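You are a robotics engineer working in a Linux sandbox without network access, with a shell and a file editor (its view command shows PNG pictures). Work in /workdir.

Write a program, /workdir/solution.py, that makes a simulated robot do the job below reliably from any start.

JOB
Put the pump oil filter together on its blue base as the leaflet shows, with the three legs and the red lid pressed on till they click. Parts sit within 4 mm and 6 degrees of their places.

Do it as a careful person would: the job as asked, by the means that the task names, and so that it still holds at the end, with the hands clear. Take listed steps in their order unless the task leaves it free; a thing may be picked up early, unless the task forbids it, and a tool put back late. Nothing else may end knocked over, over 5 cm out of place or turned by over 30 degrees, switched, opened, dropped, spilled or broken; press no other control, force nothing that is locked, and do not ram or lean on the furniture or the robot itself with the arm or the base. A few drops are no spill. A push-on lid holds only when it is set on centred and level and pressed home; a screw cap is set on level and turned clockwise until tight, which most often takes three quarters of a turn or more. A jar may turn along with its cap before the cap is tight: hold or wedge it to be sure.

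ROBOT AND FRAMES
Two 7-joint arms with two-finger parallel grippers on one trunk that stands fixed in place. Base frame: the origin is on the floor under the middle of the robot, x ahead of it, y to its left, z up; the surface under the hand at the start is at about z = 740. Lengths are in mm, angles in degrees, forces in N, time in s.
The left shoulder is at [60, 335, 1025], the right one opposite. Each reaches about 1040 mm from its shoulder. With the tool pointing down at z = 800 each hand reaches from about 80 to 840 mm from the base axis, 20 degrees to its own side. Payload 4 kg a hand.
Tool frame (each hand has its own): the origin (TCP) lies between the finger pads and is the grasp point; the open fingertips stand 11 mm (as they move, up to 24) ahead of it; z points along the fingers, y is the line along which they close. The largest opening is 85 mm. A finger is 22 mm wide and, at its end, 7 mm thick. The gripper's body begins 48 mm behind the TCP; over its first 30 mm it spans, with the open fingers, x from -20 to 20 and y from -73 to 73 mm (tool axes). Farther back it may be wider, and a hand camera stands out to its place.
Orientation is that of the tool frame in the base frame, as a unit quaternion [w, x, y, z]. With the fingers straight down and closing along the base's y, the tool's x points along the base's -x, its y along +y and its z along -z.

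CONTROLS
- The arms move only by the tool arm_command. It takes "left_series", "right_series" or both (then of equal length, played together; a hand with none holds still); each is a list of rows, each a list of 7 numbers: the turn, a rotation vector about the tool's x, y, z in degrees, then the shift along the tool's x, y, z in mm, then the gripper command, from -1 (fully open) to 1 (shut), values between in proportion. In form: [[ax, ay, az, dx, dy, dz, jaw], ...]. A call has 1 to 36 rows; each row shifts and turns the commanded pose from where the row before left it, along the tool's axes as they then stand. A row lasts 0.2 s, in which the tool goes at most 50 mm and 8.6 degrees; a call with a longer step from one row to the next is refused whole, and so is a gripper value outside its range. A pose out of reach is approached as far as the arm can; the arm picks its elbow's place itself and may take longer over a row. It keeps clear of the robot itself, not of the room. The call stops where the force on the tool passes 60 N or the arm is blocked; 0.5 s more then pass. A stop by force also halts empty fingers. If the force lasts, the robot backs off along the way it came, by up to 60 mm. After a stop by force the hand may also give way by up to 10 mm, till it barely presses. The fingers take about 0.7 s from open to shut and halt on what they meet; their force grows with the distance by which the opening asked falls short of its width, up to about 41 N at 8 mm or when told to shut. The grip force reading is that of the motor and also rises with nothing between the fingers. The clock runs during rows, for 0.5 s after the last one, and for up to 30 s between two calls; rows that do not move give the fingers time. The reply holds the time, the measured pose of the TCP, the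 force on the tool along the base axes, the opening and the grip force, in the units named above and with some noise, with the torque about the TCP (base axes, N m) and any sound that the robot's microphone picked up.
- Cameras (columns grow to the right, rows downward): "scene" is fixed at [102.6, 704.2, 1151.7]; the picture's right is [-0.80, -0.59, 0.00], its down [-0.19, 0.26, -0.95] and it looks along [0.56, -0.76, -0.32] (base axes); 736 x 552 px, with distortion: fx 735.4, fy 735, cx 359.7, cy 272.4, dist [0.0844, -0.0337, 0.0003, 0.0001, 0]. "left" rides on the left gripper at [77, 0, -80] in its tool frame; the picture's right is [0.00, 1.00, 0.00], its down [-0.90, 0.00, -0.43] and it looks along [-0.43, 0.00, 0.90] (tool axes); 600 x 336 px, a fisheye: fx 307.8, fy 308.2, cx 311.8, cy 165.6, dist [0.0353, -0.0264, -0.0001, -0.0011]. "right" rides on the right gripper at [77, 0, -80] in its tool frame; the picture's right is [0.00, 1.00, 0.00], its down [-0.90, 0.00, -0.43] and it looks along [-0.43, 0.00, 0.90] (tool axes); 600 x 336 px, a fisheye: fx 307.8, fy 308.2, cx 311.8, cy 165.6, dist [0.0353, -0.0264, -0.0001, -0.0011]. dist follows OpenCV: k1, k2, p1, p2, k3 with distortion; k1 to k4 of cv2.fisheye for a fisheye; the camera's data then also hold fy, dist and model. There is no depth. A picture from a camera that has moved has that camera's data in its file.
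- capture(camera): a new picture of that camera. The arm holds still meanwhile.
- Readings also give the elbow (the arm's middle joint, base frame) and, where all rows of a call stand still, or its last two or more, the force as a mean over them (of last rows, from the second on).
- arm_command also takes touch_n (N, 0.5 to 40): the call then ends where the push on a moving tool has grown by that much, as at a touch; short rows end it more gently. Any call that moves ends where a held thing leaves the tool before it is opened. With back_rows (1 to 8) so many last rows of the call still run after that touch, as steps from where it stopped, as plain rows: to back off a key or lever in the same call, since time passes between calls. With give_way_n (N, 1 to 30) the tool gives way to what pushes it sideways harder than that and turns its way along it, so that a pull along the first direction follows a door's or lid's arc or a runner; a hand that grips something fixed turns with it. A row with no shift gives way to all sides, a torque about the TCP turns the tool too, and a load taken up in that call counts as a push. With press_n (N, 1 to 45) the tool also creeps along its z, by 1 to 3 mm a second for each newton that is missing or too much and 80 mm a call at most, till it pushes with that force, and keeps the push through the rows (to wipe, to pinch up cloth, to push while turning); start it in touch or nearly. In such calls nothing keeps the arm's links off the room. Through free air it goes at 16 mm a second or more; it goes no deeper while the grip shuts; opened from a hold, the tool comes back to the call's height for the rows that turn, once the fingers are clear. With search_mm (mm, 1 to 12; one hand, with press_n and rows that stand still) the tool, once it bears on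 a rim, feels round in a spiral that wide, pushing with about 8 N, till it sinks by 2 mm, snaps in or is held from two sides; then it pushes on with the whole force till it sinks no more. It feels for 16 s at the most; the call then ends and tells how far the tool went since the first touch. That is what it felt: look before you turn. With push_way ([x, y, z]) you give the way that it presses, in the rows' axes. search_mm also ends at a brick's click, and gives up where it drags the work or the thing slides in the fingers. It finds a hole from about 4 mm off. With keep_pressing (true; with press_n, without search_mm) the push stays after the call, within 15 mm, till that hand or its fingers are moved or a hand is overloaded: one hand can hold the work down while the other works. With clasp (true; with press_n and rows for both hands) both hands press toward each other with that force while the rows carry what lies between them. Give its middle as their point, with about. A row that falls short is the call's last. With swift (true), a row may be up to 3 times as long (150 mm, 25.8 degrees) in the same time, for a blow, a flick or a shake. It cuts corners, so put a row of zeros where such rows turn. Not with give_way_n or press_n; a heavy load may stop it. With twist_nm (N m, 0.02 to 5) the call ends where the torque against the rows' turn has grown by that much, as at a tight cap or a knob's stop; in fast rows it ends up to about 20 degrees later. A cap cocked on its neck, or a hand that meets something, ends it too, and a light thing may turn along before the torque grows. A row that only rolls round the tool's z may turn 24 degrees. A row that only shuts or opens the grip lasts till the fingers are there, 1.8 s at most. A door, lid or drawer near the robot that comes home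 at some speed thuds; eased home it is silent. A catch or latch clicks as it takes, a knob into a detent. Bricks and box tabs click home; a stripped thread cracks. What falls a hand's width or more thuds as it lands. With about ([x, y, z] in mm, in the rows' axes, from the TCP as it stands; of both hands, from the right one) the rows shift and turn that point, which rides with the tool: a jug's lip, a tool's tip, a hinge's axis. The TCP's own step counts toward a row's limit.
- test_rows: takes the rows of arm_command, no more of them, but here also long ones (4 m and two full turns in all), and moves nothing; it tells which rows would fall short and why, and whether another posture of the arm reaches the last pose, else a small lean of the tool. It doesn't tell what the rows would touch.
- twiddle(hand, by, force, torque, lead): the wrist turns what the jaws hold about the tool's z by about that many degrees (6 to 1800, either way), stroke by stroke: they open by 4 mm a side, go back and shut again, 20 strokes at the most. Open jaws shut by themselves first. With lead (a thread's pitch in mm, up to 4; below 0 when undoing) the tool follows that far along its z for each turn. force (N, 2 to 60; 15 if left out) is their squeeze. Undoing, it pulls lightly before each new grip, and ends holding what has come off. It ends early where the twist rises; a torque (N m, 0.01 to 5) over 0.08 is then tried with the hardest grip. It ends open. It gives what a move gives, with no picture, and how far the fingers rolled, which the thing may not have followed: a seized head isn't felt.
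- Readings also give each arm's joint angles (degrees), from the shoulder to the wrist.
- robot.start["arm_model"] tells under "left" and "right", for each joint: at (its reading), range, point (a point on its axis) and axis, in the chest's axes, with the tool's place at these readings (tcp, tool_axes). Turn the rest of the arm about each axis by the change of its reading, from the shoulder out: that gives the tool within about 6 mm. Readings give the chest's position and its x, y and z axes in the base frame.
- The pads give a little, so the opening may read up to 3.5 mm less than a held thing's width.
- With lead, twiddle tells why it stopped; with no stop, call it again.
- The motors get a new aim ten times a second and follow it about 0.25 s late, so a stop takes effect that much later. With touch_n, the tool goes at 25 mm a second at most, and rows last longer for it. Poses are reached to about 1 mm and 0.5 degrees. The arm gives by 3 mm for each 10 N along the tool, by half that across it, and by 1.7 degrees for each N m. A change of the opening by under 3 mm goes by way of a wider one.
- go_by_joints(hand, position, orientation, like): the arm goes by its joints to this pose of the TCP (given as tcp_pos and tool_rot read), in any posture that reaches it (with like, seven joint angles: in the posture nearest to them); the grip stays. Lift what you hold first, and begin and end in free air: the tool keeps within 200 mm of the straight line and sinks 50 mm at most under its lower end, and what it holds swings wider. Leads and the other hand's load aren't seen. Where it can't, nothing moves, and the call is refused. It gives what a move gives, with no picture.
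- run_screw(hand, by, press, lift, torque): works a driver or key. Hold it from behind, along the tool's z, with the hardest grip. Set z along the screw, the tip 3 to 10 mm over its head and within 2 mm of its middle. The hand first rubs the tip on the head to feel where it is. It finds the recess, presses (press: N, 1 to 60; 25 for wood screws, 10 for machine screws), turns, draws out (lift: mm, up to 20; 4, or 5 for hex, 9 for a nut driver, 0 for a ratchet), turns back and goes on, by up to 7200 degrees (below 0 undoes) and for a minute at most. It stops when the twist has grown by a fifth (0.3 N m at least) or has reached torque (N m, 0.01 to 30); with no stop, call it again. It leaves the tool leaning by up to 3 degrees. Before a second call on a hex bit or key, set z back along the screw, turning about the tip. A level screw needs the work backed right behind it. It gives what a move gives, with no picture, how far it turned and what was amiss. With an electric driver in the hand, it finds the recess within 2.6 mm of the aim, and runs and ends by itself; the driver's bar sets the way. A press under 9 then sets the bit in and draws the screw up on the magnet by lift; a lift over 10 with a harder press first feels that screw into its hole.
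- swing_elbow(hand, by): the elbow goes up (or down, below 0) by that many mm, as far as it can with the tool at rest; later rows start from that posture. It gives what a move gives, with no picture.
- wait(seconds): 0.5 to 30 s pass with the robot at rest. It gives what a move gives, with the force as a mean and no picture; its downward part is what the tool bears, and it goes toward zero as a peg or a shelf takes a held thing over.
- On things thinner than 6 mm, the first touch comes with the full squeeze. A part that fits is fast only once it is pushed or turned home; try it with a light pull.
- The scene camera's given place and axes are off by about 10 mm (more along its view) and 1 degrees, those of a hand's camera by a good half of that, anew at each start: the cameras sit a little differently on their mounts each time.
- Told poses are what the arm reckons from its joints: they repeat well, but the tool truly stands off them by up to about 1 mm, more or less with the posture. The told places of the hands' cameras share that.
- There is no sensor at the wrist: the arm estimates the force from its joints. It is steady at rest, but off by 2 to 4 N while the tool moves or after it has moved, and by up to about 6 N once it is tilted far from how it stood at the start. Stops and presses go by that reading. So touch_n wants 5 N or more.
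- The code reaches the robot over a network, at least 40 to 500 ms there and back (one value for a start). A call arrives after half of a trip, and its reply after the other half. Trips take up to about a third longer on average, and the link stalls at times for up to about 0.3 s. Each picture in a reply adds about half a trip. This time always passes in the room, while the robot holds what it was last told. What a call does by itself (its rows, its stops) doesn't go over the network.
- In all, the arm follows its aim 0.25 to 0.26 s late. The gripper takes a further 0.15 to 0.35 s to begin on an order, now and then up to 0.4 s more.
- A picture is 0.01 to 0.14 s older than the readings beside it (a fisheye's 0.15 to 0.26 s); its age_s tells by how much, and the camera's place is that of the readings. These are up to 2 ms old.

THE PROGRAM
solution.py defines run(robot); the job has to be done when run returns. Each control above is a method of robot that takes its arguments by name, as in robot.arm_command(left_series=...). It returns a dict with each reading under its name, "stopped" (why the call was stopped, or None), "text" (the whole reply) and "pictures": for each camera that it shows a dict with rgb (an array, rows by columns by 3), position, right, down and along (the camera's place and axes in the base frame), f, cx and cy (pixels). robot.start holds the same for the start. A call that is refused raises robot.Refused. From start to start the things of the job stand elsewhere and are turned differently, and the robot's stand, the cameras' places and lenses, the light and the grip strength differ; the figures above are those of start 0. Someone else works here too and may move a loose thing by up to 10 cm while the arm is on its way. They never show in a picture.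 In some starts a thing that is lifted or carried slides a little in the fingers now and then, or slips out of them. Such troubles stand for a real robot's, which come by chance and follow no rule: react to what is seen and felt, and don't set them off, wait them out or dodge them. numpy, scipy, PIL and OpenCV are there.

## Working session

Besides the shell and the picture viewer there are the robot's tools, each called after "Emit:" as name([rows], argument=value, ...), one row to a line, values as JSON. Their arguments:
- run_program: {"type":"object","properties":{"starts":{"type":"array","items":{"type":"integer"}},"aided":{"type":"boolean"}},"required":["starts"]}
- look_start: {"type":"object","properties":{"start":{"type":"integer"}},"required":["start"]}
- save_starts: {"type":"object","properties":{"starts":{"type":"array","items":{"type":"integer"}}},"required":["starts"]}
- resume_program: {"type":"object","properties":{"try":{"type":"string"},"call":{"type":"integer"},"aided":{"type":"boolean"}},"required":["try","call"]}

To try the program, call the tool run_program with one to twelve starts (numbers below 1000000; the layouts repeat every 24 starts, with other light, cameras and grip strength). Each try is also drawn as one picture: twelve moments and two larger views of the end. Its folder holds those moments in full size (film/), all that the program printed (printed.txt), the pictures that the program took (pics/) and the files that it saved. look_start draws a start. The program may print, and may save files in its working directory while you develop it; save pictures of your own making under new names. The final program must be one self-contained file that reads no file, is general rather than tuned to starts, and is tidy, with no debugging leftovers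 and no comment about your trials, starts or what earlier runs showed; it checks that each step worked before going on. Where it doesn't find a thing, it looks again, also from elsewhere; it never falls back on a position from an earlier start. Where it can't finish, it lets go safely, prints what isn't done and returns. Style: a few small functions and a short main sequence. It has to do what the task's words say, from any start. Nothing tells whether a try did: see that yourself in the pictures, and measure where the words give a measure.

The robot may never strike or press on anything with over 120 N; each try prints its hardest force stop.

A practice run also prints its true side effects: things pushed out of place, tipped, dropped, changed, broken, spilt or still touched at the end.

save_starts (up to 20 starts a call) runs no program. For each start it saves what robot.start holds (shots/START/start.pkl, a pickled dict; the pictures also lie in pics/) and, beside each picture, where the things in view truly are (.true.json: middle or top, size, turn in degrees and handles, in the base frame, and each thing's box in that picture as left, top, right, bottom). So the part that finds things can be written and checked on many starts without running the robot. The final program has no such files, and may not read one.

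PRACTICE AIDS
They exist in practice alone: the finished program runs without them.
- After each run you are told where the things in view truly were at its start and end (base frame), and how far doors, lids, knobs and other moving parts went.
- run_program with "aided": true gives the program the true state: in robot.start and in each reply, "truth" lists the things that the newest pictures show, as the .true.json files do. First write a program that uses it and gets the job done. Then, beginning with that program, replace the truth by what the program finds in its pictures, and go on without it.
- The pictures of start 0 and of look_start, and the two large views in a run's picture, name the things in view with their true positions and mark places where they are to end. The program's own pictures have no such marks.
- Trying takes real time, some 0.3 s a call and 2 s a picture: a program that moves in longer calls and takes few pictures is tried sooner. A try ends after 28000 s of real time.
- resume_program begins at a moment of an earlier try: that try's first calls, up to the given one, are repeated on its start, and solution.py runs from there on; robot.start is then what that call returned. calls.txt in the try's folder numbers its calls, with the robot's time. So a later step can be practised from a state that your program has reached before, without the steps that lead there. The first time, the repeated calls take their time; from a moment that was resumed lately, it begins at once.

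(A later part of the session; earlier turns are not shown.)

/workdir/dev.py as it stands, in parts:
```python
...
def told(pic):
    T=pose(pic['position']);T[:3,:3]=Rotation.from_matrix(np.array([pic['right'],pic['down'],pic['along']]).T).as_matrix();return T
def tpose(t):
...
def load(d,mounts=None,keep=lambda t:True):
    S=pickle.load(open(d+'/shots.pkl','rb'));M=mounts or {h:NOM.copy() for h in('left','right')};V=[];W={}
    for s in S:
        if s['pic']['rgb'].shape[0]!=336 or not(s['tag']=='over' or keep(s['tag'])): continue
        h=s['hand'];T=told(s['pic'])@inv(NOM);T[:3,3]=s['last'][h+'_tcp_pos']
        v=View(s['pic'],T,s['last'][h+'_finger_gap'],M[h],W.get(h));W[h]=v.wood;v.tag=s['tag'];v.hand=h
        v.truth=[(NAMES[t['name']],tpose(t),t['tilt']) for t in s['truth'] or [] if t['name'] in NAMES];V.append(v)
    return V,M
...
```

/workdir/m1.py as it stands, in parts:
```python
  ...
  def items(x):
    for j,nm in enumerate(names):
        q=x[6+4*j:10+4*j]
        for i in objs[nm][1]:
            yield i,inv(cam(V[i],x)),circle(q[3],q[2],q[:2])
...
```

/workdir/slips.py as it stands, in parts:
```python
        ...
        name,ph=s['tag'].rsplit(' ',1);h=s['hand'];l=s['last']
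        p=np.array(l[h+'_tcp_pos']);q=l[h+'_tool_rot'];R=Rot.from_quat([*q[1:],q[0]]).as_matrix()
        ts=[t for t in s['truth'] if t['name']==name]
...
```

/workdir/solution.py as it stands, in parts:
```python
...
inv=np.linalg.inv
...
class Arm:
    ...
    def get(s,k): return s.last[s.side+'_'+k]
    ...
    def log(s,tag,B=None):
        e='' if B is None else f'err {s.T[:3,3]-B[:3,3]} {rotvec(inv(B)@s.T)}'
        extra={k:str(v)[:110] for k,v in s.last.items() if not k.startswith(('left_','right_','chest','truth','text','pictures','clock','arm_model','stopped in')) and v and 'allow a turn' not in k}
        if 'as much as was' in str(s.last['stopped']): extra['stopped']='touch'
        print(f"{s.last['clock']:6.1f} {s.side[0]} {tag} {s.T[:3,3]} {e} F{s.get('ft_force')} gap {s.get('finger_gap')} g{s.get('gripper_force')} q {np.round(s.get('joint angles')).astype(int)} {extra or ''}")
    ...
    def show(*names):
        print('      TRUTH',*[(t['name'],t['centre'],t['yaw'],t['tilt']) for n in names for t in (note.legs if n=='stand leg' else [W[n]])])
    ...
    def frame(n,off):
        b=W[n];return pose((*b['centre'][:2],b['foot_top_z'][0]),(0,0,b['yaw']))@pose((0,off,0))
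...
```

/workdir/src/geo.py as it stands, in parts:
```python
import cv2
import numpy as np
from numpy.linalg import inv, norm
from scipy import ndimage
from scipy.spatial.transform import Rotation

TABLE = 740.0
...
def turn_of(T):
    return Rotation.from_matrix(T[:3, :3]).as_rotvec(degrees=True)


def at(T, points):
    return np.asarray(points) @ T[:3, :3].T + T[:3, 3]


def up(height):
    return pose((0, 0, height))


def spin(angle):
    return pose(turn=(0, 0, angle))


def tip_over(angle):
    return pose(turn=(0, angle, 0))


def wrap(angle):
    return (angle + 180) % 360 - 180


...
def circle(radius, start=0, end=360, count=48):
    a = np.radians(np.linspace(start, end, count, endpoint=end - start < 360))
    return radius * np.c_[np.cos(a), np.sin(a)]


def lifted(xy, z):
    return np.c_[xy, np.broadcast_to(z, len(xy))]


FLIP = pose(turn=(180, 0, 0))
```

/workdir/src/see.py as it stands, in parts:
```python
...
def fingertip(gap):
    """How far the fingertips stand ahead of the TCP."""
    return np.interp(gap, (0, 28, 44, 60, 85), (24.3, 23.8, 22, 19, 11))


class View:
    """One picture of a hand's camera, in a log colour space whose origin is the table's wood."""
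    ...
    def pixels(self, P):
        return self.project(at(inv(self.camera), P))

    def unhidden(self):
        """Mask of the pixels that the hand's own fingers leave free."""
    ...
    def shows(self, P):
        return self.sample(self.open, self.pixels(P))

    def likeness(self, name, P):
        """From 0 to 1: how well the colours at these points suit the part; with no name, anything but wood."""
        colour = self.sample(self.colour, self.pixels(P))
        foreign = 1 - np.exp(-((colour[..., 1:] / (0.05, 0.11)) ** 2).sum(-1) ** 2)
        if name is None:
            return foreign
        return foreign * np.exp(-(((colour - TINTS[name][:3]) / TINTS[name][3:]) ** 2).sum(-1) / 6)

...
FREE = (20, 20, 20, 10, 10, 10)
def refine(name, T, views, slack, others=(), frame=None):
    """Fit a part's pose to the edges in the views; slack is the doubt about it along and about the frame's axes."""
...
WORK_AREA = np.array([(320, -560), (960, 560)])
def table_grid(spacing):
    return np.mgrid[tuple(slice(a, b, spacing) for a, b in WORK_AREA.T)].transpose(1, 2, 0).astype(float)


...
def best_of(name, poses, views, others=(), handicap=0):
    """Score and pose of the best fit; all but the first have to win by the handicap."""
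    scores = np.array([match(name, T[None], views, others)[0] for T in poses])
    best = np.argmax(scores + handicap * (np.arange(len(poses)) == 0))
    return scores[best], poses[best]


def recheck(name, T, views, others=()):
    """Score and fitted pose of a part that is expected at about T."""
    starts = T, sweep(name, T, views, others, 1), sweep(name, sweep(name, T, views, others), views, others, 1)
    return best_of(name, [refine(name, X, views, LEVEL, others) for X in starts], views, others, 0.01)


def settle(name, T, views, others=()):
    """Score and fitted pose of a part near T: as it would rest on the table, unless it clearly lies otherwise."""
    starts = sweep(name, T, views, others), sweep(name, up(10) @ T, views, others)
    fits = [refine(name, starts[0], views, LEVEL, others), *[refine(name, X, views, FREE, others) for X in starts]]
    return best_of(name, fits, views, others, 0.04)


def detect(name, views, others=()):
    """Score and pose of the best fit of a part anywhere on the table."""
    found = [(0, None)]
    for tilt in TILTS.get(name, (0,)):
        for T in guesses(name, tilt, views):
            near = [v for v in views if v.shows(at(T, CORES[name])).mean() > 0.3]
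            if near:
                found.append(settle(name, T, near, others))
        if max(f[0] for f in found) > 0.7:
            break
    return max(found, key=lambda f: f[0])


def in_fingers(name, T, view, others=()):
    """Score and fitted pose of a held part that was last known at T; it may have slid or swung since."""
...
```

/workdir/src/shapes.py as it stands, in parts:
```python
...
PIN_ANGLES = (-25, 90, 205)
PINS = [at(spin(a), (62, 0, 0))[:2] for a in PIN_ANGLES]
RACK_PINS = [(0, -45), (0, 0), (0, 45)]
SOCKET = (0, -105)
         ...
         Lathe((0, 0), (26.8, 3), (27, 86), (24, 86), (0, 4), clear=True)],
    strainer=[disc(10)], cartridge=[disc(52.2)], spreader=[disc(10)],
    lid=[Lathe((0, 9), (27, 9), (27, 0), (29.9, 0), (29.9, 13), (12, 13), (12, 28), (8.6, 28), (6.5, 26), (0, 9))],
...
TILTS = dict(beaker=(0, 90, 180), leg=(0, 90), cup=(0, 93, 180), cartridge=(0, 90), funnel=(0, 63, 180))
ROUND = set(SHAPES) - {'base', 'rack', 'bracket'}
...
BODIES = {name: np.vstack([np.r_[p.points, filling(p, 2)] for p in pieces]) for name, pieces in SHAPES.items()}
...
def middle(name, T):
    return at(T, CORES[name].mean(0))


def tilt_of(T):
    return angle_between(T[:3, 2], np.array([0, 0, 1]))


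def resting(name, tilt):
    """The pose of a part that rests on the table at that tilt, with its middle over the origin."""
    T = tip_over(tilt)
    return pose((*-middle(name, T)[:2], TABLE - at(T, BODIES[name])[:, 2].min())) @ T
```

```bash
cd /workdir; cat > src/move.py <<'E'


# ---------------------------------------------------------------- room to move

def hull(gap):
    """Points on the outside of the hand, in the tool's frame."""
    sections = (0, (0, 7), 11), (18, (8,), 11), (36, (14,), 13), (46, (22, 31), 14), (60, (31,), 20)
    fingers = [(x, side * (gap / 2 + out), fingertip(gap) - back) for back, outs, wide in sections
               for side in (-1, 1) for out in outs for x in np.linspace(-wide, wide, 5)]
    palm = [(x, y, -48) for x in (-20, 0, 20) for y in range(-48, 49, 8)]
    camera = [(x, y, z) for x, z in ((45, -62), (65, -62), (85, -66), (105, -78)) for y in range(-40, 41, 10)]
    return np.vstack([fingers, palm, camera, *[lifted(circle(48, count=16), z) for z in (-85, -150, -230)]])


class Relief:
    """How high things stand on the table, once for each of a row of margins around them."""
    CELL = 2
    GRID = table_grid(CELL)
    MARGINS = np.array([0, 2, 4, 6, 10, 22])

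    def __init__(self, things, clutter=0):
        top = np.zeros(self.GRID.shape[:2], np.float32) + np.float32(clutter)
        for name, T in things:
            P = at(T, BODIES[name])
            np.maximum.at(top, self.cells(P), P[:, 2])
        discs = [np.uint8(np.hypot(*np.mgrid[-n:n + 1, -n:n + 1]) < n + 0.5) for n in self.MARGINS // self.CELL]
        self.tops = np.maximum([cv2.dilate(top, d) + min(m / 2, 3) for d, m in zip(discs, self.MARGINS)], TABLE)

    def cells(self, P):
        index = np.round((P[..., :2] - WORK_AREA[0]) / self.CELL).astype(int)
        return tuple(np.clip(index[..., k], 0, self.GRID.shape[k] - 1) for k in (0, 1))

    def overlap(self, poses, body):
        """For each margin and pose: by how much the body would have to rise to be clear."""
        P = body @ np.swapaxes(poses[:, :3, :3], 1, 2) + poses[:, None, :3, 3]
        return (self.tops[(slice(None), *self.cells(P))] - P[..., 2]).max(2)

    def crowding(self, poses, gap):
        overlap = self.overlap(poses, hull(gap))
        return (100, 30, 8, 3, 1, 0) @ np.clip(overlap / 2, 0, 1) + 20 * np.maximum(overlap[0], 0)

    def free_spot(self, near):
        room = ndimage.distance_transform_edt(self.tops[1] <= TABLE) * self.CELL
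        handy = (abs(self.GRID - (560, 0)) < (150, 330)).all(2)
        merit = handy * (np.minimum(room, 100) - 0.15 * norm(self.GRID - near[:2], axis=2) + 1000)
        return pose((*self.GRID.reshape(-1, 2)[merit.argmax()], 0))


def clutter_of(views, things):
    """Heights for whatever else covers the wood, taken to lean back from its front edge as a leaflet does."""
    P = np.dstack([Relief.GRID, np.full(Relief.GRID.shape[:2], TABLE)])
    bare = np.any([v.shows(P) * (1 - v.likeness(None, P)) > 0.5 for v in views], axis=0)
    covered = ndimage.binary_opening(~bare & (bare.cumsum(0) > 20) & (Relief(things).tops[-1] <= TABLE), np.ones((5, 5)))
    rows = np.arange(len(covered))[:, None]
    depth = (rows - np.maximum.accumulate(rows * ~covered)) * Relief.CELL
    return covered * (TABLE + np.minimum(15 + 2 * depth, 270))


# ---------------------------------------------------------------- the arms

class Mishap(Exception):
    """Things are not as they were thought to be."""


def hand(p, heading=0, pitch=0):
    """Tool pose with the fingers down; at heading 0 the camera is on the far side, and pitch swings it up."""
    return pose(p, (0, 0, heading)) @ tip_over(-pitch) @ FLIP


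def heading_of(T):
    return np.degrees(np.arctan2(T[..., 1, 0] + T[..., 0, 1], T[..., 0, 0] - T[..., 1, 1]))


def camera_pose(picture):
    T = pose(picture['position'])
    T[:3, :3] = Rotation.from_matrix(np.transpose([picture[k] for k in ('right', 'down', 'along')])).as_matrix()
    return T


class Arm:
    UPPER, FORE, HAND = 421, 314, 309

    def __init__(self, robot, side):
        self.robot, self.side, self.reply = robot, side, robot.start
        self.sign = 1 if side == 'left' else -1
        self.shoulder = np.add(robot.start['chest position'], (60, 335 * self.sign, 0))
        self.told_mount = inv(self.pose) @ camera_pose(robot.start['pictures'][side])
        self.mount, self.wood, self.jaw, self.clicked = self.told_mount.copy(), None, -1.0, False

    @property
    def pose(self):
        T = pose(self.reply[self.side + '_tcp_pos'])
        T[:3, :3] = Rotation.from_quat(np.roll(self.reply[self.side + '_tool_rot'], -1)).as_matrix()
        return T

    @property
    def gap(self):
        return self.reply[self.side + '_finger_gap']

    def look(self):
        self.reply = self.robot.capture(camera=self.side)
        picture = self.reply['pictures'][self.side]
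        tool = camera_pose(picture) @ inv(self.told_mount)
        tool[:3, 3] = self.pose[:3, 3]
        view = View(picture, tool, self.gap, self.mount, self.wood)
        self.wood = view.wood
        return view

    def bearing(self, T):
        return np.degrees(np.arctan2(T[..., 1, 3] - self.shoulder[1], T[..., 0, 3] - self.shoulder[0]))

    def wrist(self, T):
        return T[..., :3, 3] - self.HAND * T[..., :3, 2] - self.shoulder

    def strain(self, poses):
        """Cost of a stack of tool poses: long reach, a straight or overbent wrist, and much roll."""
        (x, y, z), (tx, ty, tz) = self.wrist(poses).T, poses[:, :3, 2].T
        out, reach = np.hypot(x, y), np.sqrt(x * x + y * y + z * z)
        corner = np.clip((self.FORE ** 2 + reach ** 2 - self.UPPER ** 2) / (2 * self.FORE * reach), -1, 1)
        bend = np.degrees(np.arctan2(z, out) - np.arccos(corner) - np.arctan2(tz, (x * tx + y * ty) / out))
        lean = np.degrees(np.arcsin((x * ty - y * tx) / out))
        roll = abs(wrap(heading_of(poses) - self.bearing(poses)))
        excess = np.array([(reach - 680) / 20, (25 - np.hypot(np.maximum(bend, 0), lean)) / 5, (bend - 100) / 4,
                           roll / 90, (roll - 140) / 10, -self.sign * poses[:, 1, 3] / 200])
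        return (np.maximum(excess, 0) ** 2).sum(0) + 1000 * ((reach < 290) | (reach > 722) | (roll > 160))

    def reachable(self, T):
        """The pose, drawn in toward the shoulder if it is too far out."""
        x, y, z = self.wrist(T)
        return pose(np.array([x, y, 0]) * min(np.sqrt(715 ** 2 - z * z) / np.hypot(x, y) - 1, 0)) @ T

    def path(self, goals, step):
        """Poses through the goals, with the wrist rolling the way round that its joint allows."""
        def coordinates(T, about):
            heading = about + wrap(heading_of(T) - about)
            return np.r_[T[:3, 3], heading, turn_of(spin(-heading) @ T @ FLIP)]

        roll = -self.sign * self.reply[self.side + '_joint angles'][6]
        stops = [coordinates(self.pose, self.bearing(self.pose) + roll), *[coordinates(T, self.bearing(T)) for T in goals]]
        counts = [int(max(norm(d[:3]) / step, norm(d[3:]) / 7)) + 2 for d in np.diff(stops, axis=0)]
        return [pose(x[:3], (0, 0, x[3])) @ pose(turn=x[4:]) @ FLIP
                for a, b, count in zip(stops, stops[1:], counts) for x in np.linspace(a, b, count)[1:]]

    def send(self, rows, **options):
        """Play rows of turns and shifts; tells whether something stopped them."""
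        rows = [[*map(float, row), self.jaw] for row in rows]
        for first in range(0, len(rows), 36):
            self.reply = self.robot.arm_command(**{self.side + '_series': rows[first:first + 36]}, **options)
            self.clicked |= 'snap' in str(self.reply.get('heard'))
            if self.reply['stopped']:
                return True
        return False

    def move(self, *goals, step=40, **options):
        poses = [self.pose, *self.path(goals, step)]
        steps = [inv(A) @ B for A, B in zip(poses, poses[1:])]
        return self.send([[*turn_of(D), *D[:3, 3]] for D in steps] + [[0] * 6] * 2, **options)

    def rise(self, height):
        self.move(self.reachable(up(height) @ self.pose), step=20)

    def grip(self, gap):
        self.jaw = float(np.clip(1 - 2 * gap / 85, -1, 1))
        self.send([[0] * 6])

    def travel(self, goal, relief, load=None):
        """Go to the goal, or as near over it as the relief allows; a load is kept low all the way."""
        poses = np.array([self.pose, *self.path([goal], 15)])
        body = hull(self.gap) if load is None else np.r_[hull(self.gap), load]
        clear = poses[:, 2, 3] + relief.overlap(poses, body)[-1] + (40 if load is None else 22)
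        apart = abs(np.arange(len(poses)) - np.arange(len(poses))[:, None])
        heights = np.maximum(clear - 20 * np.maximum(apart - 1, 0), goal[2, 3] if load is None else 0).max(1)
        if load is None:
            heights[:] = max(*heights, min(poses[0, 2, 3], goal[2, 3] + 100))
        route = [self.reachable(up(z - T[2, 3]) @ T) for z, T in zip(heights, poses)]
        end = self.reachable(up(max(clear[-1] - goal[2, 3], 0)) @ goal)
        return self.move(*(route[0], route[-1]) if load is None else route, end, step=40 if load is None else 22)

    def park(self):
        home = hand((400, 450 * self.sign, 1050))
        if norm(self.pose - home) > 10:
            self.move(self.reachable(up(max(home[2, 3] - self.pose[2, 3], 0)) @ self.pose), home)

    def look_from(self, T):
        self.move(self.reachable(T))
        return self.look()

    def facing(self, target, roll, pitch, distance):
        """Tool pose from which the camera sees the target above the fingers."""
        heading = self.bearing(pose(target)) + roll
        return hand(target - at(hand((0, 0, 0), heading, pitch) @ self.mount, (0, -0.15 * distance, distance)), heading, pitch)
E
cat > src/task.py <<'E'


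# ---------------------------------------------------------------- planning a grasp

# Ways to hold a part: its width there, the fingertips' height over its foot, the extra opening, a cost.
HOLDS = dict(beaker=[(55, 52, 22, 0)], leg=[(16, 64, 12, 0), (16, 72, 12, 1), (16, 80, 12, 2)], cup=[(54, 58, 22, 0)],
             strainer=[(44, 3, 22, 0)], cartridge=[(44, 38, 22, 0)], spreader=[(44, 3, 22, 0)], lid=[(60, 2, 22, 0)],
             bracket=[(27, 1.5, 20, 0)], funnel=[(56, 40, 22, 0), (10, 1, 24, 0)])
Grasp = namedtuple('Grasp', 'tool width opening cost')
Place = namedtuple('Place', 'pose lean')
HOPELESS = 120


def grasps(name):
    """All the ways to hold a part, each with the tool's pose in the part's frame."""
    sites = [np.eye(4)] if name in ROUND else [spin(a) @ pose((52, 0, 0), (0, 0, b)) for a in PIN_ANGLES for b in (0, 180)]
    steepest = 136 if name in TILTS else 32
    for (width, height, room, cost), site, pitch in product(HOLDS[name], sites, range(-steepest, steepest + 1, 8)):
        slant = abs(np.sin(np.radians(pitch)))
        if (height > 1) == (abs(pitch) < 100) or name != 'funnel':
            for deeper in (0, 6) if slant > 0.6 else (0,):
                tool = site @ hand((0, 0, height + 11 * slant), 0, pitch) @ up(deeper - fingertip(width))
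                yield Grasp(tool, width, width + room, cost + 2 * (pitch < 0) + 6 * slant ** 2 * (deeper == 0))


def easiest(arm, name, place, tool, gap, relief, since=None):
    """Cost and pose of the part for the best way to have it at a place with the tool so placed on it."""
    T = place.pose
    if name in ROUND and tilt_of(T) % 170 > 10:
        T = pose(T[:3, 3], (0, 0, np.degrees(np.arctan2(T[1, 2], T[0, 2])))) @ tip_over(tilt_of(T))
    turned = T @ (SPINS if name in ROUND else SPINS[:1])
    turned = turned[(turned @ tool)[:, 2, 2] < -np.cos(np.radians(place.lean))]
    if not len(turned):
        return np.inf, T
    poses = turned @ tool
    cost = arm.strain(up(25) @ poses) + relief.crowding(poses, gap) + 6 * (1 - poses[:, 2, 2] ** 2) + 60 * poses[:, 2, 1] ** 2
    if since is not None:
        cost += abs(wrap(heading_of(poses) - heading_of(since))) / 60
    return cost.min(), turned[cost.argmin()]


def stopovers(part, relief, socket):
    """Places at which a part can be put down on its way, to be taken up anew."""
    free = [relief.free_spot(np.array(p)) for p in (part.pose[:2, 3], (520, 250), (520, 0), (520, -250))]
    tilts = (80,) if part.name == 'funnel' else TILTS.get(part.name, (0,))[:2]
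    rests = [spin(a) @ resting(part.name, tilt) for tilt in tilts
             for a in range(0, 1 if part.name in ROUND and tilt == 0 else 360, 60)]
    places = [Place(spot @ rest, 54) for spot in free for rest in rests]
    return [Place(socket, 34)] * (part.name == 'funnel') + places


SPINS = np.array([spin(a) for a in range(0, 360, 15)])


# ---------------------------------------------------------------- the job

class Part:
    """A piece of the kit. It belongs at a place on its host, is let go so far over that, and may need pressing."""

    def __init__(self, name, host=None, place=(0, 0, 0), drop=0, force=0):
        self.name, self.host, self.offset, self.drop, self.force = name, host, pose(place), drop, force
        self.pose, self.seated, self.pressed, self.tries = None, False, False, 0

    @property
    def seat(self):
        return self.host.pose @ self.offset

    @property
    def done(self):
        return self.seated and (self.pressed or not self.force)

    def is_at(self, T, shift=3.5, turn=5):
        off = inv(T) @ self.pose
        return norm(off[:3, 3]) < shift and (tilt_of(off) if self.name in ROUND else norm(turn_of(off))) < turn


def leaflet(base):
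    """The parts in the order in which the leaflet puts them on the base."""
    bracket = Part('bracket', base, (0, 0, 117))
    cup = Part('cup', bracket, (0, 0, -14))
    lid = Part('lid', cup, (0, 0, 77), force=35)
    return [Part('beaker', base, (0, 0, 11)), *[Part('leg', base, (*pin, 11), force=25) for pin in PINS], bracket, cup,
            Part('strainer', cup, (0, 0, 4), drop=81), Part('cartridge', cup, (0, 0, 14), drop=37),
            Part('spreader', cup, (0, 0, 66), drop=19), lid, Part('funnel', lid, (0, 0, 9))]


SURE = 0.45
SURVEYS = (((470, 220, 10), (600, 200, 25), (740, 200, 25)),
           ((440, 400, 10), (720, 380, 25), (700, 30, 25), (450, 30, 10)))


class Bench:
    """What is known of the things on the table, and the looks that keep it up to date."""

    def __init__(self, robot):
        self.arms = Arm(robot, 'left'), Arm(robot, 'right')
        self.base, self.rack = Part('base'), Part('rack')
        self.parts, self.clutter = leaflet(self.base), 0

    def things(self, *but):
        return [(p.name, p.pose) for p in (self.base, self.rack, *self.parts) if p.pose is not None and p not in but]

    def around(self, part):
        return [(name, T) for name, T in self.things(part) if norm(T[:2, 3] - part.pose[:2, 3]) < 160]

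    def relief(self, *but):
        return Relief(self.things(*but), self.clutter)

    def make_way(self, arm):
        for other in self.arms:
            if other is not arm:
                other.park()

    def overview(self, arm, stations):
        self.make_way(arm)
        arm.jaw = -1.0
        arm.rise(max(1030 - arm.pose[2, 3], 0))
        return [arm.look_from(hand((x, y * arm.sign, 1040), 0, pitch)) for x, y, pitch in stations]

    def calibrate(self, arm):
        """Find how the camera really sits on the hand from looks at the base; returns an overview."""
        for stations in SURVEYS * 2:
            overview = self.overview(arm, stations)
            fit, base = detect('base', overview)
            if fit > SURE:
                turns = (0, 25, 340), (-90, 0, 290), (0, 10, 280), (90, 0, 290)
                close = [arm.look_from(arm.facing(middle('base', base), *turn)) for turn in turns]
                if fit_mount(overview + close):
                    return overview
        raise Mishap('the base was not found')

    def survey(self, views=()):
        """Find everything anew, and look from elsewhere for what doesn't show."""
        views, missing = list(views), [self.base, self.rack, *self.parts]
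        for stations in [()] * bool(views) + list(SURVEYS):
            views += [view for arm in self.arms if stations for view in self.overview(arm, stations)]
            missing = [part for part in missing if not self.find(part, views)]
            if not missing:
                break
        self.clutter = clutter_of(views, self.things())

    def find(self, part, views):
        if part.seated or part is self.base and part.pose is not None:
            return part.seated or self.follow_base(views)
        others = self.things(part)
        if part.name == 'leg' and part.pose is None and self.rack.pose is not None:
            part.pose = self.rack.pose @ pose((*RACK_PINS[self.parts.index(part) - 1], 12))
        fit, T = (0, None) if part.pose is None else recheck(part.name, part.pose, views, others)
        if fit < SURE + 0.1 or claimed(part.name, T, others):
            fit, T = detect(part.name, views, others)
        part.pose = T if fit > SURE else None
        return fit > SURE

    def follow_base(self, views, held=None):
        """Bring the base's pose up to date, and with it all that is seated."""
        others = [(p.name, p.pose) for p in self.parts if p.seated or p is held]
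        fit, T = recheck('base', self.base.pose, views, others)
        if fit < 0.6:
            fit, T = max((fit, T), detect('base', views), key=lambda f: f[0])
        if fit > SURE:
            shift = T @ inv(self.base.pose)
            for part in [self.base, *[p for p in self.parts if p.seated]]:
                part.pose = shift @ part.pose
        return fit > SURE

    def confirm(self, part, view):
        """Measure a part that should be under the hand; tells how far it was from where it was thought to be."""
        fit, T = recheck(part.name, part.pose, [view], self.around(part))
        if fit < SURE - 0.05:
            raise Mishap(f'the {part.name} is not where it was')
        off, part.pose = T @ inv(part.pose), T
        return off

    def inspect(self, arm, part):
        """Look from two sides whether the part sits in its place."""
        first = arm.look()
        views = [first, arm.look_from(pose(90 * arm.pose[:3, 1] * np.sign(arm.sign * arm.pose[1, 1]) + (0, 0, 60)) @ arm.pose)]
        self.follow_base(views)
        part.pose, others = part.seat, self.around_seat(part)
        fits = [refine(part.name, up(z) @ part.seat, views, (2, 2, 3, 0.5, 0.5, 1), others) for z in (0, 4, 8, 14)]
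        fit, part.pose = best_of(part.name, fits, views, others, 0.03)
        part.seated = fit > SURE - 0.05 and part.is_at(part.seat, 3.5 if part.pressed or not part.force else 7)
        return fit > SURE - 0.05

    def around_seat(self, part):
        return [(p.name, p.pose) for p in (self.base, *self.parts) if p is self.base or p.seated and p is not part]

    def in_the_way(self, part):
        """A loose part that rests on this one, overhangs it or takes up its seat."""
        for other in self.parts:
            if other is not part and not other.seated and other.pose is not None:
                relief = Relief([(other.name, other.pose)])
                above = middle(other.name, other.pose)[2] > middle(part.name, part.pose)[2]
                for T in [part.seat] + [part.pose] * int(above):
                    if relief.overlap(T[None], BODIES[part.name])[2 if other.name == 'funnel' else 0, 0] > 3:
                        return other


def plan(bench, part, goal):
    """Arm, grasp, the part's pose as grasped, and place for the first carry on the cheapest way to the goal.

    With no goal, the part is only to be set aside."""
    here, there = bench.relief(), bench.relief(part)
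    options = list(product(bench.arms, grasps(part.name)))
    whim = np.random.default_rng(part.tries).uniform(0, min(2 * part.tries, 8), len(options))

    def costs(place):
        return np.array([easiest(arm, part.name, place, g.tool, g.width + 12, there)[0] + g.cost / 2 for arm, g in options])

    picks = [easiest(arm, part.name, Place(part.pose, 54), g.tool, g.opening, here) for arm, g in options]
    first = np.array([cost + g.cost / 2 for (cost, T), (arm, g) in zip(picks, options)]) + whim
    places, table = [goal] * bool(goal), [costs(goal)] if goal else []
    rest = np.zeros(len(places))
    if not goal or (first + table[0]).min() > 30:
        places += stopovers(part, there, bench.rack.pose @ pose((*SOCKET, 12.7)))
        table = np.array(table + [costs(place) for place in places[len(table):]])
        hops = (table[:, None] + table).min(2) + 20
        rest = np.array([(i > 0) * np.inf if goal else 20.0 * (tilt_of(p.pose) > 10) for i, p in enumerate(places)])
        for _ in range(2):
            rest = np.minimum(rest, (hops + rest).min(1))
    total = first + table + rest[:, None]
    place, option = np.unravel_index(total.argmin(), total.shape)
    if (first + table)[place, option] > HOPELESS:
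        raise Mishap(f'there is no way to take the {part.name}')
    return *options[option], picks[option][1], places[place]


def take(bench, arm, part, grasp):
    """Close the hand on the part, after seeing from above and from between the fingers that it is there."""
    bench.make_way(arm)
    arm.jaw = max(1 - 2 * grasp.opening / 85, -1)
    for _ in range(3):
        arm.travel(up(60) @ part.pose @ grasp.tool, bench.relief())
        before = part.pose
        bench.confirm(part, arm.look())
        if part.is_at(before, 6, 10):
            break
    goal = part.pose @ grasp.tool
    arm.move(arm.reachable(up(45) @ goal))
    if arm.move(up(20) @ goal, goal, step=5, touch_n=8):
        raise Mishap(f'the hand met something on its way to the {part.name}')
    bench.confirm(part, arm.look())
    if not part.is_at(arm.pose @ inv(grasp.tool), 1.2, 3):
        arm.move(part.pose @ grasp.tool, step=2, touch_n=8)
    arm.grip(0)
    if abs(arm.gap - grasp.width) > 5:
        raise Mishap(f'the fingers missed the {part.name}')
    held = inv(arm.pose) @ part.pose
    return pose((0, -(held @ grasp.tool)[1, 3], 0)) @ held


def watch(arm, part, held, others=()):
    """See how the part now sits in the fingers."""
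    view = arm.look()
    if arm.gap < 4:
        raise Mishap(f'the {part.name} slipped out')
    part.pose = in_fingers(part.name, view.tool @ held, view, others)[1]
    return view, inv(view.tool) @ part.pose


def bring(bench, arm, part, held, where):
    """Carry the part to just over the place that where() gives, checking both by eye; returns the aim and the hold."""
    for turn in range(6):
        relief = bench.relief(part)
        aim = easiest(arm, part.name, where(), inv(held), arm.gap + 12, relief, arm.pose)[1]
        off = at(arm.pose @ held, BODIES[part.name][::20]) - at(aim, BODIES[part.name][::20])
        if turn and abs(off[:, :2]).max() < 2.5:
            break
        arm.travel(aim @ inv(held), relief, at(held, BODIES[part.name][::7]))
        view, held = watch(arm, part, held)
        if norm(aim[:2, 3] - bench.base.pose[:2, 3]) < 70:
            if not bench.follow_base([view], part):
                raise Mishap('the base is not where it was')
            if part.host is not bench.base and part.host.seated:
                part.host.pose = refine(part.host.name, part.host.pose, [view], (0.2, 0.2, 0.01, 0.01, 0.01, 0.01), bench.around(part.host))
    return aim, held


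def lower(arm, part, held, aim, touch, feel):
    """Lower the part to the aim; tells whether it got there, and the hold."""
    goal = aim @ inv(held)
    arm.move(up(arm.pose[2, 3] - goal[2, 3] - 6) @ goal, step=5)
    arm.move(up(-5 * touch) @ goal, step=3, touch_n=8)
    for last in (False, True):
        if (arm.pose @ held)[2, 3] - aim[2, 3] > 2.5:
            held = watch(arm, part, held)[1]
        if (arm.pose @ held)[2, 3] - aim[2, 3] < (6 if part.force else 3):
            return True, held
        if last or not feel:
            return False, held
        arm.send([[0] * 6] * 3, press_n=10, search_mm=4, push_way=[float(c) for c in -arm.pose[2, :3]])


def shift(bench, part, to_seat):
    """Carry a part once: to its seat, or else to a place on the way there or out of the way."""
    def seat():
        return Place(up(part.drop) @ part.seat, 34)

    goal = seat() if to_seat else None
    arm, grasp, part.pose, place = plan(bench, part, goal)
    start = Place(part.pose, 54)
    part.tries += 1
    try:
        held = take(bench, arm, part, grasp)
        arm.clicked = False
        for attempt in range(4):
            home = place is goal and attempt < 3
            if not (part.seated and attempt == 0):
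                aim, held = bring(bench, arm, part, held, seat if home else lambda: place if attempt < 3 else start)
                there, held = lower(arm, part, held, aim, not (home and part.drop), attempt > 0)
            if part.seated or there:
                break
        if home and part.force:
            if not arm.clicked:
                arm.move(up(-20) @ arm.pose, step=2, touch_n=part.force)
            part.pressed = arm.clicked or part.seated
        part.pose = arm.pose @ held
    finally:
        arm.grip(max(grasp.width + 12, arm.gap))
        arm.rise(70)
    if home and not bench.inspect(arm, part) or not home and tilt_of(part.pose) > 10:
        raise Mishap(f'the {part.name} has to be found again')


def assemble(bench, part):
    """Get one part seated, through whatever goes amiss on the way."""
    for _ in range(10):
        try:
            if part.pose is None or bench.base.pose is None or bench.rack.pose is None:
                raise Mishap(f'the {part.name} was not found')
            other = None if part.seated else bench.in_the_way(part)
            shift(bench, other or part, other is None)
        except Mishap as mishap:
            print(mishap)
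            bench.survey()
        if part.done:
            return True
    return False


def run(robot):
    bench = Bench(robot)
    try:
        bench.survey([view for arm in bench.arms for view in bench.calibrate(arm)])
        all(assemble(bench, part) for part in bench.parts)
    except Mishap as mishap:
        print(mishap)
    bench.make_way(None)
    undone = [part.name for part in bench.parts if not part.done]
    print('Not done: ' + ', '.join(undone) if undone else 'The filter is put together.')
E
cat >> src/see.py <<'E'


def claimed(name, T, others):
    """Whether a like part is already known to be there."""
    return any(other == name and norm(middle(name, O) - middle(name, T)) < 12 for other, O in others)


def fit_mount(views):
    """Adjust the camera's place on the hand till the views agree on the base; tells whether they do."""
    mount, start, body, sightings = views[0].mount, views[0].mount.copy(), BODIES['base'][::150], []
    for view in views:
        fit, T = detect('base', [view])
        if fit > 0.6 and view.shows(at(T, body)).mean() > 0.6:
            for _ in range(2):
                T = refine('base', T, [view], FREE)
            sightings.append((view, T, view.pixels(at(T, body)), view.shows(at(T, body))[:, None]))
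    if len(sightings) < 4:
        return False

    def misfit(x):
        mount[:] = start @ pose(x[:3], x[3:6])
        P = at(sightings[0][1] @ pose((*x[6:8], 0), (0, 0, x[8])), body)
        return np.concatenate([((v.pixels(P) - seen) * shown).ravel() for v, _, seen, shown in sightings])

    base = sightings[0][1]
    sightings[0] = sightings[0][0], pose((*base[:2, 3], TABLE), (0, 0, turn_of(base)[2])), *sightings[0][2:]
    x = least_squares(lambda x: np.r_[misfit(x), x[:6] / (6, 6, 6, 0.6, 0.6, 0.6)], np.zeros(9)).x
    agreed = np.sqrt(np.mean(misfit(x) ** 2)) < 1
    if not agreed:
        mount[:] = start
    for view in views:
        view.open = view.unhidden()
    return agreed
E
python - <<'E'
s=open('/workdir/src/geo.py').read()
s=s.replace("import cv2\n","from collections import namedtuple\nfrom itertools import product\n\nimport cv2\n").replace("from scipy import ndimage\n","from scipy import ndimage\nfrom scipy.optimize import least_squares\n")
open('/workdir/src/geo.py','w').write(s)
s=open('/workdir/src/see.py').read()
s=s.replace('''            if near:
                found.append(settle(name, T, near, others))
''','''            if near and not claimed(name, T, others):
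                found.append(settle(name, T, near, others))
''')
open('/workdir/src/see.py','w').write(s)
E
cat > src/log.py <<'E'


# ======== development wrapper (not part of the final program)
import pickle, time, traceback
np.set_printoptions(precision=1, suppress=True, linewidth=220)
NAMES={'filter base':'base','catch beaker':'beaker','cup bracket':'bracket','filter cup':'cup','brass strainer':'strainer','paper cartridge':'cartridge','spreader disc':'spreader','filter lid':'lid','oil funnel':'funnel','stand leg':'leg'}
LOG=[];SHOTS=[];TRUTH=[];CLOCK=[0,0];BENCH=[]
def log(*a): LOG.append(f'{CLOCK[1]:3d} {CLOCK[0]:6.1f} '+' '.join(map(str,a)))
def tru(name,T):
    if T is None: return 'None'
    lo,hi=at(T,BODIES[name]).min(0),at(T,BODIES[name]).max(0);c=(lo+hi)/2
    if name in('base','bracket'): c=at(T,(0,14.5 if name=='base' else 17.9,5))
    s=f'{name}@{T[:3,3]} t{tilt_of(T):.1f}'
    m=[t for t in TRUTH if NAMES.get(t['name'])==name]
    if m:
        t=min(m,key=lambda t:norm(np.array(t['centre'][:2])-c[:2]))
        s+=f" ERR{np.r_[c[:2]-t['centre'][:2],lo[2]-t['foot_top_z'][0]]} t{t['tilt']}"
    return s
def hook(owner,name,after):
    f=owner[name] if isinstance(owner,dict) else getattr(owner,name)
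    def g(*a,**k):
        r=f(*a,**k)
        try: after(r,*a,**k)
        except Exception: log('LOGERR',traceback.format_exc())
        return r
    owner.__setitem__(name,g) if isinstance(owner,dict) else setattr(owner,name,g)
class Spy:
    def __init__(s,r): s.r=r;s.start=r.start;s.Refused=r.Refused
    def __getattr__(s,n):
        def f(**k):
            r=getattr(s.r,n)(**k);CLOCK[0]=r['clock'];CLOCK[1]+=1
            if n=='capture': TRUTH[:]=r.get('truth') or []
            else:
                h='left' if 'left_series' in k else 'right';import sys
                st=str(r['stopped']);st='touch' if 'as much as was' in st else st[:70]
                who=[x.name for x in traceback.extract_stack()[-6:-1] if x.name not in('g','send','move','f')][-2:]
                log(' ',h[0],'.'.join(who),len(k[h+'_series']),{a:b for a,b in k.items() if 'series' not in a} or '',np.array(r[h+'_tcp_pos']),'F',np.array(r[h+'_ft_force']),'gap',r[h+'_finger_gap'],'q',np.round(r[h+'_joint angles']).astype(int),'' if st=='None' else 'STOP '+st,r.get('heard') or '')
            return r
        return f
def shot(v,arm):
    b=BENCH[0]
    SHOTS.append(dict(n=CLOCK[1],hand=arm.side,pic=v.picture,tool=v.tool,gap=v.gap,wood=v.wood,truth=list(TRUTH),tag=[x.name for x in traceback.extract_stack()[-7:-2] if x.name!='g'][-2:],things=[(n,T.copy()) for n,T in b.things()]))
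G=globals()
hook(Arm,'look',shot)
hook(Bench,'__init__',lambda r,b,robot:BENCH.append(b))
hook(G,'fit_mount',lambda r,v:log('MOUNT',r,v[0].mount[:3,3],np.round(turn_of(inv(pose((77,0,-80))@tip_over(-25.45)@spin(90))@v[0].mount),2).tolist()))
hook(G,'detect',lambda r,n,v,o=():len(v)>1 and log('detect',f'{r[0]:.2f}',tru(n,r[1])))
hook(G,'recheck',lambda r,n,T,v,o=():log('recheck',f'{r[0]:.2f}',tru(n,r[1]),'moved',r[1][:3,3]-T[:3,3]))
hook(G,'in_fingers',lambda r,n,T,v,o=():log('in_fingers',f'{r[0]:.2f}',tru(n,r[1]),'moved',r[1][:3,3]-T[:3,3]))
hook(G,'plan',lambda r,b,p,g:log('== PLAN',p.name,r[0].side,'grasp',r[1].tool[:3,3],f'lean {180-tilt_of(r[2]@r[1].tool):.0f} head {heading_of(r[2]@r[1].tool):.0f}','seat' if r[3] is g else f'to {r[3].pose[:3,3]} t{tilt_of(r[3].pose):.0f}'))
hook(G,'lower',lambda r,a,p,h,aim,t,f:log('lower',r[0],'off',(a.pose@r[1])[:3,3]-aim[:3,3]))
hook(Bench,'inspect',lambda r,b,a,p:log('INSPECT',r,p.seated,p.pressed,tru(p.name,p.pose),'off',p.pose[:3,3]-p.seat[:3,3]))
real_run=run
def print(*a):
    import builtins;log('!!',*a);builtins.print(f'{CLOCK[1]}:',*a)
def run(robot):
    t=time.process_time()
    try: real_run(Spy(robot))
    finally:
        log('cpu',time.process_time()-t)
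        open('log.txt','w').write('\n'.join(LOG)+'\n')
        pickle.dump(dict(shots=SHOTS,mounts={a.side:a.mount for a in BENCH[0].arms} if BENCH else {}),open('dev.pkl','wb'))
E
cat > build.sh <<'E'
#!/bin/bash
cd /workdir/src; cat geo.py shapes.py see.py move.py task.py $( [ "$1" = dev ] && echo log.py ) > ../solution.py; cd ..; python -c "import solution" && wc -l solution.py
E
chmod +x build.sh; ./build.sh dev; python - <<'E'
import pickle
s=pickle.load(open('/workdir/shots/0/start.pkl','rb'));print(list(s))
E
```

```text
1055 solution.py
['stopped', 'text', 'clock', 'left_tcp_pos', 'left_tool_rot', 'left_ft_force', 'left_ft_torque', 'left_finger_gap', 'left_gripper_force', 'left_joint angles', 'left_elbow', 'right_tcp_pos', 'right_tool_rot', 'right_ft_force', 'right_ft_torque', 'right_finger_gap', 'right_gripper_force', 'right_joint angles', 'right_elbow', 'chest position', 'chest axes', 'pictures', 'arm_model']
```

Emit:
run_program(starts=[1,0], aided=true)

```text
start 1: the program crashed; ended at 15 s after 4 calls; force stops 0; side effects: none; picture: runs/010_start1/film.png
truly, at the start (base frame, mm): filter base middle [629.0, -27.0, 753.0], turned -68.0 degrees; catch beaker middle [415.0, 213.0, 779.0], turned 2.0 degrees; cup bracket middle [559.0, 163.0, 744.0], turned 8.0 degrees; filter cup middle [661.0, -250.0, 783.0], turned 178.0 degrees; brass strainer middle [733.0, -348.0, 745.0], turned -47.0 degrees; paper cartridge middle [587.0, -162.0, 766.0], turned 3.0 degrees; spreader disc middle [487.0, -201.0, 745.0], turned -75.0 degrees; oil funnel middle [625.0, 349.0, 768.0], turned -149.0 degrees; stand leg middle [731.0, 280.0, 813.0], turned 90.0 degrees; stand leg middle [731.0, 235.0, 813.0], turned 90.0 degrees; stand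 leg middle [731.0, 190.0, 813.0], turned 90.0 degrees; filter lid middle [463.0, -73.0, 754.0], turned 95.0 degrees
truly, at the end (base frame, mm): filter base middle [629.0, -27.0, 753.0], turned -68.0 degrees; catch beaker middle [415.0, 213.0, 779.0], turned 2.0 degrees; cup bracket middle [559.0, 163.0, 744.0], turned 8.0 degrees; filter cup middle [661.0, -250.0, 783.0], turned 178.0 degrees; brass strainer middle [733.0, -348.0, 745.0], turned -47.0 degrees; paper cartridge middle [587.0, -162.0, 766.0], turned 3.0 degrees; spreader disc middle [487.0, -201.0, 745.0], turned -75.0 degrees; oil funnel middle [625.0, 349.0, 768.0], turned -149.0 degrees; stand leg middle [731.0, 280.0, 813.0], turned 90.0 degrees; stand leg middle [731.0, 235.0, 813.0], turned 90.0 degrees; stand leg middle [731.0, 190.0, 813.0], turned 90.0 degrees; filter lid middle [463.0, -73.0, 754.0], turned 95.0 degrees; tall stator middle [526.0, -550.0, 752.0], turned -90.0 degrees; tall rotor middle [576.0, -450.0, 752.0], turned -90.0 degrees; short stator middle [626.0, -550.0, 748.0], turned -90.0 degrees; short rotor middle [676.0, -450.0, 748.0], turned -90.0 degrees
Traceback (most recent call last):
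  File "solution.py", line 1051, in run
    try: real_run(Spy(robot))
         ~~~~~~~~^^^^^^^^^^^^
  File "solution.py", line 987, in run
    bench.survey([view for arm in bench.arms for view in bench.calibrate(arm)])
                                                         ~~~~~~~~~~~~~~~^^^^^
  File "solution.py", line 766, in calibrate
    overview = self.overview(arm, stations)
  File "solution.py", line 761, in overview
    return [arm.look_from(hand((x, y * arm.sign, 1040), 0, pitch)) for x, y, pitch in stations]
            ~~~~~~~~~~~~~^^^^^^^^^^^^^^^^^^^^^^^^^^^^^^^^^^^^^^^^^
  File "solution.py", line 638, in look_from
    return self.look()
           ~~~~~~~~~^^
  File "solution.py", line 1015, in g
    r=f(*a,**k)
  File "solution.py", line 553, in look
    self.reply = self.robot.capture(camera=self.side)
                 ~~~~~~~~~~~~~~~~~~^^^^^^^^^^^^^^^^^^
  File "solution.py", line 1024, in f
    r=getattr(s.r,n)(**k);CLOCK[0]=r['clock'];CLOCK[1]+=1
                                   ~^^^^^^^^^
KeyError: 'clock'

start 0: the program crashed; ended at 14 s after 4 calls; force stops 0; side effects: none; picture: runs/010_start0/film.png
truly, at the start (base frame, mm): filter base middle [632.0, -47.0, 753.0], turned -158.0 degrees; catch beaker middle [589.0, 201.0, 779.0], turned -76.0 degrees; cup bracket middle [427.0, -50.0, 744.0], turned 146.0 degrees; filter cup middle [736.0, -202.0, 783.0], turned 88.0 degrees; brass strainer middle [458.0, 179.0, 745.0], turned -114.0 degrees; paper cartridge middle [654.0, -189.0, 766.0], turned 92.0 degrees; spreader disc middle [411.0, -192.0, 745.0], turned -12.0 degrees; oil funnel middle [489.0, -70.0, 768.0], turned -11.0 degrees; stand leg middle [731.0, 280.0, 813.0], turned 90.0 degrees; stand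 leg middle [731.0, 235.0, 813.0], turned 90.0 degrees; stand leg middle [731.0, 190.0, 813.0], turned 90.0 degrees; filter lid middle [534.0, -244.0, 754.0], turned -176.0 degrees; tall rotor middle [576.0, -450.0, 752.0], turned -90.0 degrees
truly, at the end (base frame, mm): filter base middle [632.0, -47.0, 753.0], turned -158.0 degrees; catch beaker middle [589.0, 201.0, 779.0], turned -76.0 degrees; cup bracket middle [427.0, -50.0, 744.0], turned 146.0 degrees; filter cup middle [736.0, -202.0, 783.0], turned 88.0 degrees; brass strainer middle [458.0, 179.0, 745.0], turned -114.0 degrees; paper cartridge middle [654.0, -189.0, 766.0], turned 92.0 degrees; spreader disc middle [411.0, -192.0, 745.0], turned -12.0 degrees; oil funnel middle [489.0, -70.0, 768.0], turned -11.0 degrees; stand leg middle [731.0, 280.0, 813.0], turned 90.0 degrees; stand leg middle [731.0, 235.0, 813.0], turned 90.0 degrees; stand leg middle [731.0, 190.0, 813.0], turned 90.0 degrees; filter lid middle [534.0, -244.0, 754.0], turned -176.0 degrees; tall stator middle [526.0, -550.0, 752.0], turned -90.0 degrees; tall rotor middle [576.0, -450.0, 752.0], turned -90.0 degrees; short stator middle [626.0, -550.0, 748.0], turned -90.0 degrees; short rotor middle [676.0, -450.0, 748.0], turned -90.0 degrees
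Traceback (most recent call last):
  File "solution.py", line 1051, in run
    try: real_run(Spy(robot))
         ~~~~~~~~^^^^^^^^^^^^
  File "solution.py", line 987, in run
    bench.survey([view for arm in bench.arms for view in bench.calibrate(arm)])
                                                         ~~~~~~~~~~~~~~~^^^^^
  File "solution.py", line 766, in calibrate
    overview = self.overview(arm, stations)
  File "solution.py", line 761, in overview
    return [arm.look_from(hand((x, y * arm.sign, 1040), 0, pitch)) for x, y, pitch in stations]
            ~~~~~~~~~~~~~^^^^^^^^^^^^^^^^^^^^^^^^^^^^^^^^^^^^^^^^^
  File "solution.py", line 638, in look_from
    return self.look()
           ~~~~~~~~~^^
  File "solution.py", line 1015, in g
    r=f(*a,**k)
  File "solution.py", line 553, in look
    self.reply = self.robot.capture(camera=self.side)
                 ~~~~~~~~~~~~~~~~~~^^^^^^^^^^^^^^^^^^
  File "solution.py", line 1024, in f
    r=getattr(s.r,n)(**k);CLOCK[0]=r['clock'];CLOCK[1]+=1
                                   ~^^^^^^^^^
KeyError: 'clock'
```

```bash
cd /workdir; python - <<'E'
s=open('src/move.py').read()
s=s.replace('''        self.reply = self.robot.capture(camera=self.side)
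        picture = self.reply['pictures'][self.side]
''','''        picture = self.robot.capture(camera=self.side)['pictures'][self.side]
''')
open('src/move.py','w').write(s)
s=open('src/log.py').read()
s=s.replace("CLOCK[0]=r['clock']","CLOCK[0]=r.get('clock',CLOCK[0])")
open('src/log.py','w').write(s)
E
./build.sh dev; wc -l src/*.py; grep -c "^def recheck" solution.py; grep "^def \|^class " solution.py | sort | uniq -d
```

```text
1054 solution.py
   81 src/a_motion.py
  107 src/a_task.py
   61 src/geo.py
   62 src/log.py
  190 src/move.py
  258 src/see.py
  133 src/shapes.py
  350 src/task.py
 1242 total
1
def run(robot):
```

Emit:
run_program(starts=[1], aided=true)

```text
start 1: the program ran to its end; ended at 683 s after 254 calls; force stops 0; side effects: none; picture: runs/011_start1/film.png
truly, at the start (base frame, mm): filter base middle [629.0, -27.0, 753.0], turned -68.0 degrees; catch beaker middle [415.0, 213.0, 779.0], turned 2.0 degrees; cup bracket middle [559.0, 163.0, 744.0], turned 8.0 degrees; filter cup middle [661.0, -250.0, 783.0], turned 178.0 degrees; brass strainer middle [733.0, -348.0, 745.0], turned -47.0 degrees; paper cartridge middle [587.0, -162.0, 766.0], turned 3.0 degrees; spreader disc middle [487.0, -201.0, 745.0], turned -75.0 degrees; oil funnel middle [625.0, 349.0, 768.0], turned -149.0 degrees; stand leg middle [731.0, 280.0, 813.0], turned 90.0 degrees; stand leg middle [731.0, 235.0, 813.0], turned 90.0 degrees; stand leg middle [731.0, 190.0, 813.0], turned 90.0 degrees; filter lid middle [463.0, -73.0, 754.0], turned 95.0 degrees
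truly, at the end (base frame, mm): filter base middle [629.0, -27.0, 753.0], turned -68.0 degrees; catch beaker middle [616.0, -32.0, 790.0], turned 5.0 degrees; cup bracket middle [559.0, 163.0, 744.0], turned 8.0 degrees; filter cup middle [661.0, -250.0, 783.0], turned 178.0 degrees; brass strainer middle [733.0, -348.0, 745.0], turned -47.0 degrees; paper cartridge middle [587.0, -162.0, 766.0], turned 3.0 degrees; spreader disc middle [487.0, -201.0, 745.0], turned -75.0 degrees; oil funnel middle [625.0, 349.0, 768.0], turned -149.0 degrees; stand leg middle [731.0, 280.0, 813.0], turned 90.0 degrees; stand leg middle [731.0, 235.0, 813.0], turned 90.0 degrees; stand leg middle [731.0, 190.0, 813.0], turned 90.0 degrees; filter lid middle [463.0, -73.0, 754.0], turned 95.0 degrees; tall stator middle [526.0, -550.0, 752.0], turned -90.0 degrees; tall rotor middle [576.0, -450.0, 752.0], turned -90.0 degrees; short stator middle [626.0, -550.0, 748.0], turned -90.0 degrees; short rotor middle [676.0, -450.0, 748.0], turned -90.0 degrees
54: the hand met something on its way to the leg
69: there is no way to take the leg
85: there is no way to take the leg
101: there is no way to take the leg
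137: there is no way to take the leg
153: there is no way to take the leg
169: there is no way to take the leg
185: there is no way to take the leg
201: there is no way to take the leg
237: there is no way to take the leg
254: Not done: leg, leg, leg, bracket, cup, strainer, cartridge, spreader, lid, funnel
```

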